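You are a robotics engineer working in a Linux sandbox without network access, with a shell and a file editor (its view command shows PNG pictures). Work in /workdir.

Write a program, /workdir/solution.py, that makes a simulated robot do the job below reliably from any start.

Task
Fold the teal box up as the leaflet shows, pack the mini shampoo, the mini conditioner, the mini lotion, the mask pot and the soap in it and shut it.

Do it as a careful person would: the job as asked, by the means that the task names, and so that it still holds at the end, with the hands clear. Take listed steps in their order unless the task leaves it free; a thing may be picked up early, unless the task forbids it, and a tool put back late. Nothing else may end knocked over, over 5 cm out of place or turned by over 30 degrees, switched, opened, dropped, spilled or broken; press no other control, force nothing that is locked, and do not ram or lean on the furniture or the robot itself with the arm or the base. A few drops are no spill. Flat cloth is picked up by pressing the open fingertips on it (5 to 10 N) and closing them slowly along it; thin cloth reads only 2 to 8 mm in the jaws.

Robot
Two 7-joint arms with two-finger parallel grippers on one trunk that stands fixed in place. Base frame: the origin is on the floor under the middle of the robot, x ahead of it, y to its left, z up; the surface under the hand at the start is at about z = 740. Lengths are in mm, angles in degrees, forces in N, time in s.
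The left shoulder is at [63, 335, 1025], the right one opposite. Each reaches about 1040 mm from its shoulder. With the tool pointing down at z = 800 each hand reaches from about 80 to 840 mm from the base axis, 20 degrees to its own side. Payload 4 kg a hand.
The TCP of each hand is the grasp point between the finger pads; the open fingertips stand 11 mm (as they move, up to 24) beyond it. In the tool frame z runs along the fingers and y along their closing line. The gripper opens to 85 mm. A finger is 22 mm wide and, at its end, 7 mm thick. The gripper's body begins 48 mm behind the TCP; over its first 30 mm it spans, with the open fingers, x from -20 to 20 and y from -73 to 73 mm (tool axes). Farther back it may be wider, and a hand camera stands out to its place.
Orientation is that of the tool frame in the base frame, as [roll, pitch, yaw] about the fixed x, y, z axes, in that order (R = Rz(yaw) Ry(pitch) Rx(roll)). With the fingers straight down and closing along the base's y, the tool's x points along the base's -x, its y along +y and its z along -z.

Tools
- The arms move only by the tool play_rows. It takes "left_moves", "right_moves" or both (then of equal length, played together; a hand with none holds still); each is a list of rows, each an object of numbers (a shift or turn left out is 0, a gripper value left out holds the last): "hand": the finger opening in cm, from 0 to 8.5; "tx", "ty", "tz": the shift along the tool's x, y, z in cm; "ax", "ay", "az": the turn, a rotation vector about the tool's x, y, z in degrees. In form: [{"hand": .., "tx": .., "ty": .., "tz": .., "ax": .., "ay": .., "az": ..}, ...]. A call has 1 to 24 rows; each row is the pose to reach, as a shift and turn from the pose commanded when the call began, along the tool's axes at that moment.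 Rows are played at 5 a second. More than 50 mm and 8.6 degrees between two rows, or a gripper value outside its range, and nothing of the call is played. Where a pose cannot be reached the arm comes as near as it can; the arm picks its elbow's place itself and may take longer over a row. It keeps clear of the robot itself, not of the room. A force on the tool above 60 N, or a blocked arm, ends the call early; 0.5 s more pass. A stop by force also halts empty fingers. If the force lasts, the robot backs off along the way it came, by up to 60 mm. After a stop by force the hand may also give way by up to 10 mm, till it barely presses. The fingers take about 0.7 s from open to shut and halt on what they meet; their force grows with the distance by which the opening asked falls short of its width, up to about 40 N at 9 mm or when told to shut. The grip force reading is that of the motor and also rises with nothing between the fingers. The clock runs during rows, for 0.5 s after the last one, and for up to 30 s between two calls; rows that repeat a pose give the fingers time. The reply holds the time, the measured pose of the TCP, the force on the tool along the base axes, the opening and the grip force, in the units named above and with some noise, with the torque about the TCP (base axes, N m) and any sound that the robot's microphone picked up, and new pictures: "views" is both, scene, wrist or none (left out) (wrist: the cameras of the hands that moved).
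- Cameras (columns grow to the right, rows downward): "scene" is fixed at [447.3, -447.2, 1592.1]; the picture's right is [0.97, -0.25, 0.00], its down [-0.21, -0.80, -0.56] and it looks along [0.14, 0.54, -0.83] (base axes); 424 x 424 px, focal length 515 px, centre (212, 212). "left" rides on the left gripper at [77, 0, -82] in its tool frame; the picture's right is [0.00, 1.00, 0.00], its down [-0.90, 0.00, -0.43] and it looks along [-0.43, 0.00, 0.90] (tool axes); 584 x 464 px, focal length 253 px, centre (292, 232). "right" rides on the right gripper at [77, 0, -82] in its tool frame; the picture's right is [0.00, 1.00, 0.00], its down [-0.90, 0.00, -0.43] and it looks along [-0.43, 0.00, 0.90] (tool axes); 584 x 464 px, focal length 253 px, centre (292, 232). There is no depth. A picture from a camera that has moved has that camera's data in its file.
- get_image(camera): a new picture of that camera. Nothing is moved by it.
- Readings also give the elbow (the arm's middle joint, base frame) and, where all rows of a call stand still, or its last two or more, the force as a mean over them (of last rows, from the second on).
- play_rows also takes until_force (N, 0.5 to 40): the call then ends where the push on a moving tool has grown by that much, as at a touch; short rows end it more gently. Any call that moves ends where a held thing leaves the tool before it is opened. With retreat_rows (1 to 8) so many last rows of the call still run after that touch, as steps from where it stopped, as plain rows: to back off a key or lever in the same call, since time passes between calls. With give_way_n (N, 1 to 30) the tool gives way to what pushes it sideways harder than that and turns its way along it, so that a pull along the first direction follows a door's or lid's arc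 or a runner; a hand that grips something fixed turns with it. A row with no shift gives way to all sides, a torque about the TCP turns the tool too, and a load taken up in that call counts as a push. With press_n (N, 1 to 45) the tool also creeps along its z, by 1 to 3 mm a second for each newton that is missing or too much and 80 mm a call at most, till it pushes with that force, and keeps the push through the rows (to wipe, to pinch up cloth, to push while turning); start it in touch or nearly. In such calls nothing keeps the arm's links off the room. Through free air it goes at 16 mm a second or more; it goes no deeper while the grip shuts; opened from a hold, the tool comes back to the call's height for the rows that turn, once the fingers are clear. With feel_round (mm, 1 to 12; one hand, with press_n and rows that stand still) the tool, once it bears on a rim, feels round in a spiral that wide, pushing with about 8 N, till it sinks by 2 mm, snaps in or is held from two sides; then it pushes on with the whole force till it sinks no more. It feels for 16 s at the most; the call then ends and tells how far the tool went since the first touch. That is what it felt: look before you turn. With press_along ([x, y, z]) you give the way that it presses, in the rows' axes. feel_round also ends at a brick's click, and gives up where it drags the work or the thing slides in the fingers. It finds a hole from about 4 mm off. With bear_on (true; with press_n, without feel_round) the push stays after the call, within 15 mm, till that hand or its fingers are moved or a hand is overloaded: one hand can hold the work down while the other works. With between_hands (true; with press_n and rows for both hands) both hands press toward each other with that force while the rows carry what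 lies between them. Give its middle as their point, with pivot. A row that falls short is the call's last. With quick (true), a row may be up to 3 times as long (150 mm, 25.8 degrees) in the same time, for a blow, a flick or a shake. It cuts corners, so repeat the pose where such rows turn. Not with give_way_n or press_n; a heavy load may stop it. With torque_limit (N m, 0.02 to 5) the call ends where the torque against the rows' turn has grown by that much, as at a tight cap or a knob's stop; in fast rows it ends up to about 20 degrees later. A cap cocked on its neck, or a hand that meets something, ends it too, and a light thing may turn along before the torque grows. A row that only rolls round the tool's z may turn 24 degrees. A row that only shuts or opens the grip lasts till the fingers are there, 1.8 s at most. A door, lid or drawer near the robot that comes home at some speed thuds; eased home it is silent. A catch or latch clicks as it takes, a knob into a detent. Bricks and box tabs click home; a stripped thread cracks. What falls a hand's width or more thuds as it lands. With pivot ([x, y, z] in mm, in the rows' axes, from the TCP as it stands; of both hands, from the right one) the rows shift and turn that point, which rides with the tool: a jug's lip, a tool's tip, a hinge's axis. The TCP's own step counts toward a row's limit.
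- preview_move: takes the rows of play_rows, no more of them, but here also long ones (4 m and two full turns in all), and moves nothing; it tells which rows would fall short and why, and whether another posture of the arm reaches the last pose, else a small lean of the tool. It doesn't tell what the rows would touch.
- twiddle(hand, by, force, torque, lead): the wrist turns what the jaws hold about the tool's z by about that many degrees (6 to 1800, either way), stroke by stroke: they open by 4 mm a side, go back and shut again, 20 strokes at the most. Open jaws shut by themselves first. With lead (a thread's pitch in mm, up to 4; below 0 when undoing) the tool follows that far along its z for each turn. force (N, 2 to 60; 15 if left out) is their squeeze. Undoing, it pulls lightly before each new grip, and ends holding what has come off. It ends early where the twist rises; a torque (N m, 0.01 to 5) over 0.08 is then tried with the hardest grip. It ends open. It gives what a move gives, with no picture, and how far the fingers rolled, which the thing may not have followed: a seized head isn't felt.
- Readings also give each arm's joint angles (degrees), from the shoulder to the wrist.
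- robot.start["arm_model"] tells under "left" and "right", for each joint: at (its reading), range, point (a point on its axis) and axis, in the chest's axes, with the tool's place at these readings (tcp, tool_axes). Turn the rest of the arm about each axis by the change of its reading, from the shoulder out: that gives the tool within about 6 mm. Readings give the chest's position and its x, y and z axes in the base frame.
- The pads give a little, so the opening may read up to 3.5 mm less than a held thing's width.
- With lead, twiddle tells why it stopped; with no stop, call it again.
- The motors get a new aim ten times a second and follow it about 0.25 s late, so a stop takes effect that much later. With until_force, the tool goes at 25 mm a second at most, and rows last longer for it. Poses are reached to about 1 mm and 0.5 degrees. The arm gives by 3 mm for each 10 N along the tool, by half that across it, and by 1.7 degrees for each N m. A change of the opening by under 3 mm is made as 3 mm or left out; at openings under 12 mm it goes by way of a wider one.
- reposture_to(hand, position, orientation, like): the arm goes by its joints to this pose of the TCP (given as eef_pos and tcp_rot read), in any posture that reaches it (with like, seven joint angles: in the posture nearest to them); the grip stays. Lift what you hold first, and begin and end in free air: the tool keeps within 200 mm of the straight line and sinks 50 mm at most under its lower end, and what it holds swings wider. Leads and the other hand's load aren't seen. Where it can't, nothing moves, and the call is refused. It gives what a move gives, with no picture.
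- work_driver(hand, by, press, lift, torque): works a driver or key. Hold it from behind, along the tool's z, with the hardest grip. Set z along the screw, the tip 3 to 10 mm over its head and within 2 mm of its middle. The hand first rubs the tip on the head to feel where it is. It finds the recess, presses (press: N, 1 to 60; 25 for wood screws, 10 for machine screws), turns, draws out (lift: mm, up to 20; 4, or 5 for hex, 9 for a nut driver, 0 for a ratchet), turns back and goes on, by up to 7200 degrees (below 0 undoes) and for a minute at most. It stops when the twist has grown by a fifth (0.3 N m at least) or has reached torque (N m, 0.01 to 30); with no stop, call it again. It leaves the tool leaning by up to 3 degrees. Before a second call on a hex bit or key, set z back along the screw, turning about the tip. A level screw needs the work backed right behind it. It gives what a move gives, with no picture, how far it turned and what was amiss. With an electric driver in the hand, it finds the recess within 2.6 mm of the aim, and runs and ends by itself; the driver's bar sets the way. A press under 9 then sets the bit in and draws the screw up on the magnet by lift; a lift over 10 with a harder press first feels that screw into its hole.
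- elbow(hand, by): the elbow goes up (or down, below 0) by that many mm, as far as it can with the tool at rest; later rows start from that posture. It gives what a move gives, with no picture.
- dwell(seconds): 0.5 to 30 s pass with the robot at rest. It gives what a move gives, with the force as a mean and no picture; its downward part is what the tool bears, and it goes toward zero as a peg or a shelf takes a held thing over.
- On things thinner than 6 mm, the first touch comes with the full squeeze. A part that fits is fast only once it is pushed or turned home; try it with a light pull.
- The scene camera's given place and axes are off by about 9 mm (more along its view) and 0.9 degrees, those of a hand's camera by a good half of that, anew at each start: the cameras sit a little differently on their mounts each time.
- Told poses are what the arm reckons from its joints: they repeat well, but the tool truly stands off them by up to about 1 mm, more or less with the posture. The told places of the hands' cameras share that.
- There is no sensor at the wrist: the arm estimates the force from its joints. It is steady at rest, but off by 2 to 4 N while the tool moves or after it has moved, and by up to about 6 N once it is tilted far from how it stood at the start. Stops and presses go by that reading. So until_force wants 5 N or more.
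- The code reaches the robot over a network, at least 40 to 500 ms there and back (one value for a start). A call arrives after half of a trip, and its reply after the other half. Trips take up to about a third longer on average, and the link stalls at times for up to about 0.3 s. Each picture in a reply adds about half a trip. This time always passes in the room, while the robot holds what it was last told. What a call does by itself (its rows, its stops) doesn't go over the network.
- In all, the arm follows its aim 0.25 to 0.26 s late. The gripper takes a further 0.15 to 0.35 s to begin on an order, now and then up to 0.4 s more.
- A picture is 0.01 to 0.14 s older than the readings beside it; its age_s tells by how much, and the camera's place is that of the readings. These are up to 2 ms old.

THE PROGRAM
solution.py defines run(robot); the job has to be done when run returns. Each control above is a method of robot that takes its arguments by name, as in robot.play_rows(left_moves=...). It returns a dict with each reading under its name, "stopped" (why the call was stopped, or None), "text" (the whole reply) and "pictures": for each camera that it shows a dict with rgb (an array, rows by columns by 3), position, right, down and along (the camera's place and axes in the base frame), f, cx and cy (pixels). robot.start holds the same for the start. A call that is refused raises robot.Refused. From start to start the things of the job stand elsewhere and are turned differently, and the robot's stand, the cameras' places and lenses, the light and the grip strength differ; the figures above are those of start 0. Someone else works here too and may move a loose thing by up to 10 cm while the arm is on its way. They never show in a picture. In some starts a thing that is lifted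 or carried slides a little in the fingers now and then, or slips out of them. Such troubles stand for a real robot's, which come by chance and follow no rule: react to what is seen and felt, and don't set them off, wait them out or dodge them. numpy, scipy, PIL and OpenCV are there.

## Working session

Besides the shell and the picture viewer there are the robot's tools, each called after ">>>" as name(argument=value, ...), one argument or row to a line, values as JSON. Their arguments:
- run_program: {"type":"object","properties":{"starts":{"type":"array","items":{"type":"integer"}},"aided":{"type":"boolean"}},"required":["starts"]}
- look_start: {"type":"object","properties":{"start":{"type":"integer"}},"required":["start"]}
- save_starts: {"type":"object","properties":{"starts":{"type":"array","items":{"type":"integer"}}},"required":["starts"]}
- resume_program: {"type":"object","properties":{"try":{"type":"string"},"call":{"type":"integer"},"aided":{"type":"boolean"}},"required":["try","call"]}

Start 0 reads:
time: 0.0
left_eef_pos: [493.6, 386.4, 1016.6]
left_tcp_rot: [-180.0, 0.0, 180.0]
left_force: [0.0, 0.0, 0.0]
left_ft_torque: [0.0, 0.0, 0.0]
left_finger_gap: 85.3
left_grip_force: 0.1
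left_joint angles: [28.7, 24.5, 53.8, 90.0, -20.2, 75.8, -152.4]
left_elbow: [221.1, 250.9, 1405.9]
right_eef_pos: [375.8, 14.6, 982.6]
right_tcp_rot: [180.0, 0.0, -180.0]
right_force: [0.0, 0.0, 0.0]
right_ft_torque: [0.0, 0.0, 0.0]
right_finger_gap: 85.3
right_grip_force: 0.0
right_joint angles: [46.0, 24.6, -2.0, 86.9, 0.9, 68.5, 131.9]
right_elbow: [186.0, -208.1, 1407.1]
chest position: [-0.0, -0.0, 1024.8]
chest axes: [[1.0, 0.0004, 0.0], [-0.0004, 1.0, 0.0], [0.0, 0.0, 1.0]]
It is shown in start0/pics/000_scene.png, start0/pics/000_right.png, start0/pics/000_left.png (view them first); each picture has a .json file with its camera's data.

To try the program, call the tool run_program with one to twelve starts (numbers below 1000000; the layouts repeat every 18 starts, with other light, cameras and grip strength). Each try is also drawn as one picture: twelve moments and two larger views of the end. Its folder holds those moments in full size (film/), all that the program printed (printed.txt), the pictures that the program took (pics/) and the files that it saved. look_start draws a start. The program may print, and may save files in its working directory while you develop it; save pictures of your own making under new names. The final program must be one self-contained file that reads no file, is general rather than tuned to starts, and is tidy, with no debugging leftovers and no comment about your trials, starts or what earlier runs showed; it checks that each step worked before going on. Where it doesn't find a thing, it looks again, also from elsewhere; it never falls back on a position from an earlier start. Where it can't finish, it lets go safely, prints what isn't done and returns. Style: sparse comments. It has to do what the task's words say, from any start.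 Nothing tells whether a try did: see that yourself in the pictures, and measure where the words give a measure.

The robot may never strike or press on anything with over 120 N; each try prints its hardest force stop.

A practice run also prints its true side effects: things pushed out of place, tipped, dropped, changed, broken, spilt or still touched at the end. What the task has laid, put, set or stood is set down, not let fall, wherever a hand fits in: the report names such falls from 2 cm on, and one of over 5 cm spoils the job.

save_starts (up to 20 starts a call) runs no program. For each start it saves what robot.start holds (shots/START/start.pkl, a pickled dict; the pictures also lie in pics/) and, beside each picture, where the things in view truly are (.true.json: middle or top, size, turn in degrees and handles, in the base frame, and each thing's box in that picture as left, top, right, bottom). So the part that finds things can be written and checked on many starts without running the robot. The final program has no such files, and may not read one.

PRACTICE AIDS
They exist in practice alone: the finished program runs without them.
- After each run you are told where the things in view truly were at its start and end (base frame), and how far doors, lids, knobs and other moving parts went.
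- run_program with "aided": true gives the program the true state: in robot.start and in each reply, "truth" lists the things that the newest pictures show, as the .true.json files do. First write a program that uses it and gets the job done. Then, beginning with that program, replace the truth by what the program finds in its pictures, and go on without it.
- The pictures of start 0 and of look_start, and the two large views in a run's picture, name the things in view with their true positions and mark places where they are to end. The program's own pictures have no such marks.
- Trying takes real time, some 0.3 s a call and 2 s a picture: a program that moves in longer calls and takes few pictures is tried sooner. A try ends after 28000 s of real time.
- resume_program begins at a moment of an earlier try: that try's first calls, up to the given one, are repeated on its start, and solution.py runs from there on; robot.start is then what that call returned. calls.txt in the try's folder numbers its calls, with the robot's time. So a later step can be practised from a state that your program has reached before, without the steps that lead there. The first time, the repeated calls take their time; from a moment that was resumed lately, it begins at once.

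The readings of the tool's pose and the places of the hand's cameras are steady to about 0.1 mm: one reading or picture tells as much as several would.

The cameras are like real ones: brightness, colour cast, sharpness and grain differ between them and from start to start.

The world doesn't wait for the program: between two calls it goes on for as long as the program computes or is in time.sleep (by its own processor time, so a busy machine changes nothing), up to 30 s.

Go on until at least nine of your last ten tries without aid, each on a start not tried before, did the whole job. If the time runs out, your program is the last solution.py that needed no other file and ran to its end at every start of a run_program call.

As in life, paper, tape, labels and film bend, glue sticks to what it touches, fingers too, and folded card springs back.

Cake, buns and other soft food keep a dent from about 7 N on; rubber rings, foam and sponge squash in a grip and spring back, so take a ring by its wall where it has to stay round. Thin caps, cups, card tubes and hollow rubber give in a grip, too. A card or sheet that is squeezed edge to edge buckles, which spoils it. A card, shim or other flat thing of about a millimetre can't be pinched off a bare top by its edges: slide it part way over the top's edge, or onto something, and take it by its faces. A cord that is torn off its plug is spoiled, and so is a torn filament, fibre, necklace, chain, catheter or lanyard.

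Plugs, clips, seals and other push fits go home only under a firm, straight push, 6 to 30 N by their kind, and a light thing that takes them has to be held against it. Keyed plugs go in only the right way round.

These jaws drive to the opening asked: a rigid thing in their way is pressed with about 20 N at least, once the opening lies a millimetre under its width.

```bash
cd /workdir; ls -laR . | head -100; nproc; free -g; python3 --version
```

```text
.:
total 16
drwxr-xr-x  4 agent agent 4096 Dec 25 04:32 .
drwxr-xr-x 22 root  root  4096 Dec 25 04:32 ..
drwxr-xr-x  2 agent agent 4096 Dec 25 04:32 pics
drwxr-xr-x  3 agent agent 4096 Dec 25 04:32 start0

./pics:
total 8
drwxr-xr-x 2 agent agent 4096 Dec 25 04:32 .
drwxr-xr-x 4 agent agent 4096 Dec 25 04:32 ..

./start0:
total 12
drwxr-xr-x 3 agent agent 4096 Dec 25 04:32 .
drwxr-xr-x 4 agent agent 4096 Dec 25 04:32 ..
drwxr-xr-x 2 agent agent 4096 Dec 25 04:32 pics

./start0/pics:
total 1020
drwxr-xr-x 2 agent agent   4096 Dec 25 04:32 .
drwxr-xr-x 3 agent agent   4096 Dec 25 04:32 ..
-rw-r--r-- 1 agent agent    195 Jan  1  1970 000_left.json
-rw-r--r-- 1 agent agent 367210 Jan  1  1970 000_left.png
-rw-r--r-- 1 agent agent    194 Jan  1  1970 000_right.json
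-rw-r--r-- 1 agent agent 349156 Jan  1  1970 000_right.png
-rw-r--r-- 1 agent agent    197 Jan  1  1970 000_scene.json
-rw-r--r-- 1 agent agent 300787 Jan  1  1970 000_scene.png
2
               total        used        free      shared  buff/cache   available
Mem:               3           0           3           0           0           3
Swap:              0           0           0
Python 3.13.15
```

View /workdir/start0/pics/000_scene.png

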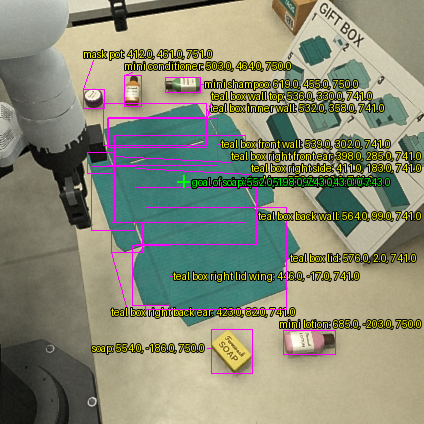

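View /workdir/start0/pics/000_right.png

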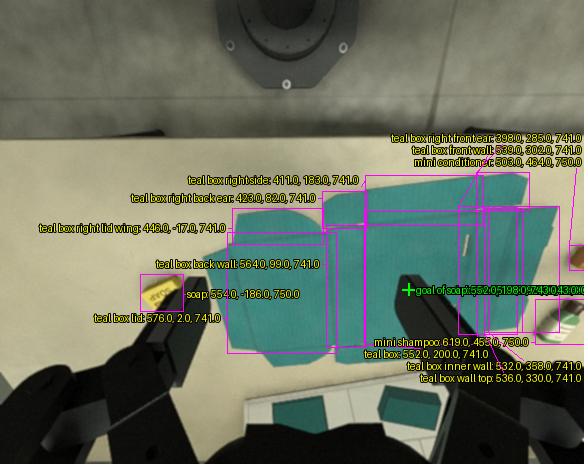

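View /workdir/start0/pics/000_left.png

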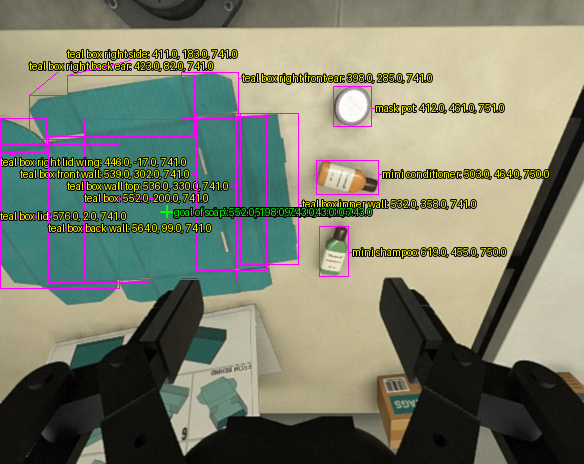

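>>> save_starts(
  starts=[0,1,2,3,4,5,6,7,8,9,10,11,12,13,14,15,16,17],
)

```text
shots/0: start.pkl, pics/000_scene.true.json, pics/000_right.true.json, pics/000_left.true.json
shots/1: start.pkl, pics/000_scene.true.json, pics/000_right.true.json, pics/000_left.true.json
shots/2: start.pkl, pics/000_scene.true.json, pics/000_right.true.json, pics/000_left.true.json
shots/3: start.pkl, pics/000_scene.true.json, pics/000_right.true.json, pics/000_left.true.json
shots/4: start.pkl, pics/000_scene.true.json, pics/000_right.true.json, pics/000_left.true.json
shots/5: start.pkl, pics/000_scene.true.json, pics/000_right.true.json, pics/000_left.true.json
shots/6: start.pkl, pics/000_scene.true.json, pics/000_right.true.json, pics/000_left.true.json
shots/7: start.pkl, pics/000_scene.true.json, pics/000_right.true.json, pics/000_left.true.json
shots/8: start.pkl, pics/000_scene.true.json, pics/000_right.true.json, pics/000_left.true.json
shots/9: start.pkl, pics/000_scene.true.json, pics/000_right.true.json, pics/000_left.true.json
shots/10: start.pkl, pics/000_scene.true.json, pics/000_right.true.json, pics/000_left.true.json
shots/11: start.pkl, pics/000_scene.true.json, pics/000_right.true.json, pics/000_left.true.json
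shots/12: start.pkl, pics/000_scene.true.json, pics/000_right.true.json, pics/000_left.true.json
shots/13: start.pkl, pics/000_scene.true.json, pics/000_right.true.json, pics/000_left.true.json
shots/14: start.pkl, pics/000_scene.true.json, pics/000_right.true.json, pics/000_left.true.json
shots/15: start.pkl, pics/000_scene.true.json, pics/000_right.true.json, pics/000_left.true.json
shots/16: start.pkl, pics/000_scene.true.json, pics/000_right.true.json, pics/000_left.true.json
shots/17: start.pkl, pics/000_scene.true.json, pics/000_right.true.json, pics/000_left.true.json
```

```bash
cd /workdir; cat start0/pics/*.json; ls -R shots | head -40; python3 -c "import cv2, scipy, numpy, PIL; print(cv2.__version__, scipy.__version__, numpy.__version__, PIL.__version__)"; pip list 2>/dev/null
```

```text
{"position": [416.8, 386.1, 1098.6], "right": [0.0016, 1.0, -0.0004], "down": [0.9024, -0.0013, 0.4309], "along": [0.4309, -0.0011, -0.9024], "f": 253.2, "cx": 292.0, "cy": 232.0, "age_s": 0.019}{"position": [299.2, 14.9, 1063.4], "right": [0.0008, 1.0, -0.0005], "down": [0.9025, -0.0005, 0.4306], "along": [0.4306, -0.0009, -0.9025], "f": 253.2, "cx": 292.0, "cy": 232.0, "age_s": 0.036}{"position": [447.3, -447.2, 1592.1], "right": [0.9686, -0.2488, 0.0], "down": [-0.2062, -0.8027, -0.5597], "along": [0.1392, 0.5421, -0.8287], "f": 514.8, "cx": 212.0, "cy": 212.0, "age_s": 0.106}shots:
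0
1
10
11
12
13
14
15
16
17
2
3
4
5
6
7
8
9

shots/0:
pics
start.pkl

shots/0/pics:
000_left.json
000_left.png
000_left.true.json
000_right.json
000_right.png
000_right.true.json
000_scene.json
000_scene.png
000_scene.true.json

shots/1:
pics
start.pkl

shots/1/pics:
4.12.0 1.16.1 2.3.5 12.3.0
```

```bash
cd /workdir; python3 -c "
import json,pickle
for c in ['scene','left','right']:
    d=json.load(open(f'shots/0/pics/000_{c}.true.json'))
    print(c)
    for x in (d if isinstance(d,list) else d.items()): print('  ',x)
s=pickle.load(open('shots/0/start.pkl','rb'))
for k,v in s.items():
    if k!='pictures': print(k,':',v)
print(s['pictures']['scene'].keys())
"
python3 -c "
import cv2,numpy as np
ims=[cv2.imread(f'/workdir/shots/{i}/pics/000_scene.png') for i in range(18)]
for k in range(2):
    g=np.vstack([np.hstack(ims[k*9+r*3:k*9+r*3+3]) for r in range(3)])
    cv2.imwrite(f'/workdir/pics/scenes{k}.png',g)
im=cv2.imread('/workdir/shots/0/pics/000_scene.png')
cv2.imwrite('/workdir/pics/s0big.png',cv2.resize(im,None,fx=3,fy=3,interpolation=cv2.INTER_CUBIC))
"
```

```text
scene
   ('time_s', 0.0)
   ('things', [{'name': 'teal box', 'centre': [552.0, 200.0, 741.0], 'size': [233.0, 153.0, 3.0], 'yaw': -173.0, 'tilt': 0, 'foot_top_z': [740.0, 743.0], 'box': [114, 135, 245, 222]}, {'name': 'mini shampoo', 'centre': [619.0, 455.0, 750.0], 'size': [34.0, 82.0, 21.0], 'yaw': 78.0, 'tilt': 0, 'foot_top_z': [740.0, 761.0], 'box': [165, 77, 200, 92]}, {'name': 'teal box inside', 'top': [552.0, 198.0, 743.0], 'size': [206.0, 116.0], 'yaw': -173.0}, {'name': 'mini conditioner', 'centre': [503.0, 464.0, 750.0], 'size': [34.0, 82.0, 21.0], 'yaw': -15.0, 'tilt': 0, 'foot_top_z': [740.0, 761.0], 'box': [124, 75, 141, 106]}, {'name': 'mini lotion', 'centre': [685.0, -203.0, 750.0], 'size':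 [34.0, 82.0, 21.0], 'yaw': -99.0, 'tilt': 0, 'foot_top_z': [740.0, 761.0], 'box': [283, 330, 335, 354]}, {'name': 'mask pot', 'centre': [412.0, 461.0, 751.0], 'size': [43.0, 43.0, 22.0], 'yaw': 54.0, 'tilt': 0, 'foot_top_z': [740.0, 762.0], 'box': [83, 89, 104, 108]}, {'name': 'soap', 'centre': [554.0, -186.0, 750.0], 'size': [60.0, 40.0, 20.0], 'yaw': -64.0, 'tilt': 0, 'foot_top_z': [740.0, 760.0], 'box': [211, 329, 252, 373]}, {'name': 'teal box right lid wing', 'centre': [446.0, -17.0, 741.0], 'handles': [[432.0, -31.0, 741.0]], 'moves': 'turns', 'axis': [-0.12, 0.99, 0.0], 'pivot': [465.0, -11.0, 741.0], 'now': 0.0, 'shut_open': [90.0, 0.0], 'box': [132, 245, 169, 305]}, {'name': 'teal box right back ear', 'centre': [423.0, 82.0, 741.0], 'handles': [[430.0, 61.0, 741.0]], 'moves': 'turns', 'axis': [-0.99, -0.12, 0.0], 'pivot': [419.0, 110.0, 741.0], 'now': 0.0, 'shut_open': [90.0, 0.0], 'box': [111, 222, 142, 252]}, {'name': 'teal box inner wall', 'centre': [532.0, 358.0, 741.0], 'handles': [[530.0, 375.0, 741.0]], 'moves': 'turns', 'axis': [0.99, 0.12, 0.0], 'pivot': [535.0, 333.0, 741.0], 'now': -0.0, 'shut_open': [90.0, 0.0], 'box': [103, 103, 206, 145]}, {'name': 'teal box wall top', 'centre': [536.0, 330.0, 741.0], 'moves': 'turns', 'axis': [0.99, 0.12, 0.0], 'pivot': [536.0, 327.0, 741.0], 'now': -0.0, 'shut_open': [90.0, 0.0], 'box': [108, 117, 207, 147]}, {'name': 'teal box front wall', 'centre': [539.0, 302.0, 741.0], 'moves': 'turns', 'axis': [0.99, 0.12, 0.0], 'pivot': [542.0, 276.0, 741.0], 'now': -0.0, 'shut_open': [90.0, 0.0], 'box': [107, 118, 217, 165]}, {'name': 'teal box right side', 'centre': [411.0, 183.0, 741.0], 'moves': 'turns', 'axis': [-0.12, 0.99, 0.0], 'pivot': [436.0, 186.0, 741.0], 'now': 0.0, 'shut_open': [90.0, 0.0], 'box': [91, 166, 135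, 230]}, {'name': 'teal box right front ear', 'centre': [398.0, 285.0, 741.0], 'handles': [[400.0, 308.0, 741.0]], 'moves': 'turns', 'axis': [0.99, 0.12, 0.0], 'pivot': [401.0, 255.0, 741.0], 'now': -0.0, 'shut_open': [90.0, 0.0], 'box': [87, 152, 113, 173]}, {'name': 'teal box lid', 'centre': [576.0, 2.0, 741.0], 'moves': 'turns', 'axis': [-0.99, -0.12, 0.0], 'pivot': [567.0, 73.0, 741.0], 'now': 0.0, 'shut_open': [90.0, 0.0], 'box': [145, 207, 286, 309]}, {'name': 'teal box back wall', 'centre': [564.0, 99.0, 741.0], 'moves': 'turns', 'axis': [-0.99, -0.12, 0.0], 'pivot': [561.0, 124.0, 741.0], 'now': -0.0, 'shut_open': [90.0, 0.0], 'box': [135, 187, 256, 244]}])
left
   ('time_s', 0.0)
   ('things', [{'name': 'teal box', 'centre': [552.0, 200.0, 741.0], 'size': [233.0, 153.0, 3.0], 'yaw': -173.0, 'tilt': 0, 'foot_top_z': [740.0, 743.0], 'box': [84, 119, 236, 279]}, {'name': 'mini shampoo', 'centre': [619.0, 455.0, 750.0], 'size': [34.0, 82.0, 21.0], 'yaw': 78.0, 'tilt': 0, 'foot_top_z': [740.0, 761.0], 'box': [319, 226, 348, 276]}, {'name': 'teal box inside', 'top': [552.0, 198.0, 743.0], 'size': [206.0, 116.0], 'yaw': -173.0}, {'name': 'mini conditioner', 'centre': [503.0, 464.0, 750.0], 'size': [34.0, 82.0, 21.0], 'yaw': -15.0, 'tilt': 0, 'foot_top_z': [740.0, 761.0], 'box': [316, 160, 378, 194]}, {'name': 'mini lotion', 'centre': [685.0, -203.0, 750.0], 'size': [34.0, 82.0, 21.0], 'yaw': -99.0, 'tilt': 0, 'foot_top_z': [740.0, 761.0]}, {'name': 'mask pot', 'centre': [412.0, 461.0, 751.0], 'size': [43.0, 43.0, 22.0], 'yaw': 54.0, 'tilt': 0, 'foot_top_z': [740.0, 762.0], 'box': [333, 86, 371, 126]}, {'name': 'soap', 'centre': [554.0, -186.0, 750.0], 'size': [60.0, 40.0, 20.0], 'yaw': -64.0, 'tilt': 0, 'foot_top_z': [740.0, 760.0]}, {'name': 'teal box right lid wing',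 'centre': [446.0, -17.0, 741.0], 'handles': [[432.0, -31.0, 741.0]], 'moves': 'turns', 'axis': [-0.12, 0.99, 0.0], 'pivot': [465.0, -11.0, 741.0], 'now': 0.0, 'shut_open': [90.0, 0.0], 'box': [0, 118, 46, 152]}, {'name': 'teal box right back ear', 'centre': [423.0, 82.0, 741.0], 'handles': [[430.0, 61.0, 741.0]], 'moves': 'turns', 'axis': [-0.99, -0.12, 0.0], 'pivot': [419.0, 110.0, 741.0], 'now': 0.0, 'shut_open': [90.0, 0.0], 'box': [29, 95, 85, 139]}, {'name': 'teal box inner wall', 'centre': [532.0, 358.0, 741.0], 'handles': [[530.0, 375.0, 741.0]], 'moves': 'turns', 'axis': [0.99, 0.12, 0.0], 'pivot': [535.0, 333.0, 741.0], 'now': -0.0, 'shut_open': [90.0, 0.0], 'box': [240, 113, 298, 264]}, {'name': 'teal box wall top', 'centre': [536.0, 330.0, 741.0], 'moves': 'turns', 'axis': [0.99, 0.12, 0.0], 'pivot': [536.0, 327.0, 741.0], 'now': -0.0, 'shut_open': [90.0, 0.0], 'box': [235, 116, 269, 265]}, {'name': 'teal box front wall', 'centre': [539.0, 302.0, 741.0], 'moves': 'turns', 'axis': [0.99, 0.12, 0.0], 'pivot': [542.0, 276.0, 741.0], 'now': -0.0, 'shut_open': [90.0, 0.0], 'box': [196, 113, 266, 270]}, {'name': 'teal box right side', 'centre': [411.0, 183.0, 741.0], 'moves': 'turns', 'axis': [-0.12, 0.99, 0.0], 'pivot': [436.0, 186.0, 741.0], 'now': 0.0, 'shut_open': [90.0, 0.0], 'box': [67, 75, 194, 136]}, {'name': 'teal box right front ear', 'centre': [398.0, 285.0, 741.0], 'handles': [[400.0, 308.0, 741.0]], 'moves': 'turns', 'axis': [0.99, 0.12, 0.0], 'pivot': [401.0, 255.0, 741.0], 'now': -0.0, 'shut_open': [90.0, 0.0], 'box': [181, 72, 238, 118]}, {'name': 'teal box lid', 'centre': [576.0, 2.0, 741.0], 'moves': 'turns', 'axis': [-0.99, -0.12, 0.0], 'pivot': [567.0, 73.0, 741.0], 'now': 0.0, 'shut_open': [90.0, 0.0], 'box': [0, 144, 119, 288]}, {'name': 'teal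 box back wall', 'centre': [564.0, 99.0, 741.0], 'moves': 'turns', 'axis': [-0.99, -0.12, 0.0], 'pivot': [561.0, 124.0, 741.0], 'now': -0.0, 'shut_open': [90.0, 0.0], 'box': [48, 136, 149, 282]}])
right
   ('time_s', 0.0)
   ('things', [{'name': 'teal box', 'centre': [552.0, 200.0, 741.0], 'size': [233.0, 153.0, 3.0], 'yaw': -173.0, 'tilt': 0, 'foot_top_z': [740.0, 743.0], 'box': [364, 211, 477, 344]}, {'name': 'mini shampoo', 'centre': [619.0, 455.0, 750.0], 'size': [34.0, 82.0, 21.0], 'yaw': 78.0, 'tilt': 0, 'foot_top_z': [740.0, 761.0], 'box': [535, 299, 584, 344]}, {'name': 'teal box inside', 'top': [552.0, 198.0, 743.0], 'size': [206.0, 116.0], 'yaw': -173.0}, {'name': 'mini conditioner', 'centre': [503.0, 464.0, 750.0], 'size': [34.0, 82.0, 21.0], 'yaw': -15.0, 'tilt': 0, 'foot_top_z': [740.0, 761.0], 'box': [569, 245, 584, 270]}, {'name': 'mini lotion', 'centre': [685.0, -203.0, 750.0], 'size': [34.0, 82.0, 21.0], 'yaw': -99.0, 'tilt': 0, 'foot_top_z': [740.0, 761.0]}, {'name': 'mask pot', 'centre': [412.0, 461.0, 751.0], 'size': [43.0, 43.0, 22.0], 'yaw': 54.0, 'tilt': 0, 'foot_top_z': [740.0, 762.0]}, {'name': 'soap', 'centre': [554.0, -186.0, 750.0], 'size': [60.0, 40.0, 20.0], 'yaw': -64.0, 'tilt': 0, 'foot_top_z': [740.0, 760.0], 'box': [140, 274, 183, 311]}, {'name': 'teal box right lid wing', 'centre': [446.0, -17.0, 741.0], 'handles': [[432.0, -31.0, 741.0]], 'moves': 'turns', 'axis': [-0.12, 0.99, 0.0], 'pivot': [465.0, -11.0, 741.0], 'now': 0.0, 'shut_open': [90.0, 0.0], 'box': [232, 208, 323, 244]}, {'name': 'teal box right back ear', 'centre': [423.0, 82.0, 741.0], 'handles': [[430.0, 61.0, 741.0]], 'moves': 'turns', 'axis': [-0.99, -0.12, 0.0], 'pivot': [419.0, 110.0, 741.0], 'now': 0.0, 'shut_open': [90.0, 0.0], 'box': [322, 191, 366, 228]}, {'name':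 'teal box inner wall', 'centre': [532.0, 358.0, 741.0], 'handles': [[530.0, 375.0, 741.0]], 'moves': 'turns', 'axis': [0.99, 0.12, 0.0], 'pivot': [535.0, 333.0, 741.0], 'now': -0.0, 'shut_open': [90.0, 0.0], 'box': [488, 206, 559, 332]}, {'name': 'teal box wall top', 'centre': [536.0, 330.0, 741.0], 'moves': 'turns', 'axis': [0.99, 0.12, 0.0], 'pivot': [536.0, 327.0, 741.0], 'now': -0.0, 'shut_open': [90.0, 0.0], 'box': [484, 208, 522, 332]}, {'name': 'teal box front wall', 'centre': [539.0, 302.0, 741.0], 'moves': 'turns', 'axis': [0.99, 0.12, 0.0], 'pivot': [542.0, 276.0, 741.0], 'now': -0.0, 'shut_open': [90.0, 0.0], 'box': [458, 206, 517, 334]}, {'name': 'teal box right side', 'centre': [411.0, 183.0, 741.0], 'moves': 'turns', 'axis': [-0.12, 0.99, 0.0], 'pivot': [436.0, 186.0, 741.0], 'now': 0.0, 'shut_open': [90.0, 0.0], 'box': [365, 175, 483, 225]}, {'name': 'teal box right front ear', 'centre': [398.0, 285.0, 741.0], 'handles': [[400.0, 308.0, 741.0]], 'moves': 'turns', 'axis': [0.99, 0.12, 0.0], 'pivot': [401.0, 255.0, 741.0], 'now': -0.0, 'shut_open': [90.0, 0.0], 'box': [476, 172, 529, 210]}, {'name': 'teal box lid', 'centre': [576.0, 2.0, 741.0], 'moves': 'turns', 'axis': [-0.99, -0.12, 0.0], 'pivot': [567.0, 73.0, 741.0], 'now': 0.0, 'shut_open': [90.0, 0.0], 'box': [227, 232, 336, 353]}, {'name': 'teal box back wall', 'centre': [564.0, 99.0, 741.0], 'moves': 'turns', 'axis': [-0.99, -0.12, 0.0], 'pivot': [561.0, 124.0, 741.0], 'now': -0.0, 'shut_open': [90.0, 0.0], 'box': [326, 225, 365, 347]}])
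stopped : None
text : time: 0.0
left_eef_pos: [493.6, 386.4, 1016.6]
left_tcp_rot: [-180.0, 0.0, 180.0]
left_force: [0.0, 0.0, 0.0]
left_ft_torque: [0.0, 0.0, 0.0]
left_finger_gap: 85.3
left_grip_force: 0.1
left_joint angles: [28.7, 24.5, 53.8, 90.0, -20.2, 75.8, -152.4]
left_elbow: [221.1, 250.9, 1405.9]
right_eef_pos: [375.8, 14.6, 982.6]
right_tcp_rot: [180.0, 0.0, -180.0]
right_force: [0.0, 0.0, 0.0]
right_ft_torque: [0.0, 0.0, 0.0]
right_finger_gap: 85.3
right_grip_force: 0.0
right_joint angles: [46.0, 24.6, -2.0, 86.9, 0.9, 68.5, 131.9]
right_elbow: [186.0, -208.1, 1407.1]
chest position: [-0.0, -0.0, 1024.8]
chest axes: [[1.0, 0.0004, 0.0], [-0.0004, 1.0, 0.0], [0.0, 0.0, 1.0]]
time : 0.0
left_eef_pos : [493.6, 386.4, 1016.6]
left_tcp_rot : [-180.0, 0.0, 180.0]
left_force : [0.0, 0.0, 0.0]
left_ft_torque : [0.0, 0.0, 0.0]
left_finger_gap : 85.3
left_grip_force : 0.1
left_joint angles : [28.7, 24.5, 53.8, 90.0, -20.2, 75.8, -152.4]
left_elbow : [221.1, 250.9, 1405.9]
right_eef_pos : [375.8, 14.6, 982.6]
right_tcp_rot : [180.0, 0.0, -180.0]
right_force : [0.0, 0.0, 0.0]
right_ft_torque : [0.0, 0.0, 0.0]
right_finger_gap : 85.3
right_grip_force : 0.0
right_joint angles : [46.0, 24.6, -2.0, 86.9, 0.9, 68.5, 131.9]
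right_elbow : [186.0, -208.1, 1407.1]
chest position : [-0.0, -0.0, 1024.8]
chest axes : [[1.0, 0.0004, 0.0], [-0.0004, 1.0, 0.0], [0.0, 0.0, 1.0]]
arm_model : {'left': {'at': [28.69, 24.48, 53.76, 90.02, -20.19, 75.76, -152.38], 'range': [[-175.0, 175.0], [-126.0, 126.0], [-175.0, 175.0], [2.0, 145.0], [-175.0, 175.0], [-117.0, 117.0], [-175.0, 175.0]], 'point': [[60.0, 330.0, -128.4], [62.6, 334.7, 0.0], [142.1, 298.4, 191.5], [220.9, 251.0, 380.8], [402.2, 339.1, 327.5], [493.3, 386.5, 301.5], [493.5, 386.4, 134.1]], 'axis': [[0.0, 0.0, -1.0], [0.4801, 0.8772, 0.0], [0.3635, -0.199, 0.9101], [-0.36, 0.871, 0.3343], [0.8591, 0.4492, -0.2454], [-0.4635, 0.8861, -0.0004], [0.0007, -0.0001, -1.0]], 'slides': [False, False, False, False, False, False, False], 'tcp': [493.6, 386.4, -8.0], 'tool_axes': [[-1.0, 0.0002, -0.0007], [0.0002, 1.0, -0.0001], [0.0007, -0.0001, -1.0]]}, 'right': {'at': [45.99, 24.64, -1.97, 86.92, 0.9, 68.46, 131.92], 'range': [[-175.0, 175.0], [-126.0, 126.0], [-175.0, 175.0], [2.0, 145.0], [-175.0, 175.0], [-117.0, 117.0], [-175.0, 175.0]], 'point': [[60.0, -330.0, -128.4], [63.9, -333.7, 0.0], [129.4, -275.1, 191.2], [185.6, -207.7, 382.5], [310.4, -59.1, 306.1], [376.0, 14.3, 267.2], [375.9, 14.4, 99.7]], 'axis': [[0.0, 0.0, 1.0], [-0.7192, 0.6948, 0.0], [-0.2897, -0.2999, -0.9089], [-0.7405, 0.6719, 0.0143], [-0.6211, -0.6924, 0.3672], [-0.7444, 0.6677, -0.0003], [-0.0001, 0.0002, 1.0]], 'slides': [False, False, False, False, False, False, False], 'tcp': [375.9, 14.4, -42.3], 'tool_axes': [[-1.0, -0.0005, -0.0001], [-0.0005, 1.0, -0.0002], [0.0001, -0.0002, -1.0]]}}
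dict_keys(['position', 'right', 'down', 'along', 'f', 'cx', 'cy', 'age_s', 'rgb'])
```

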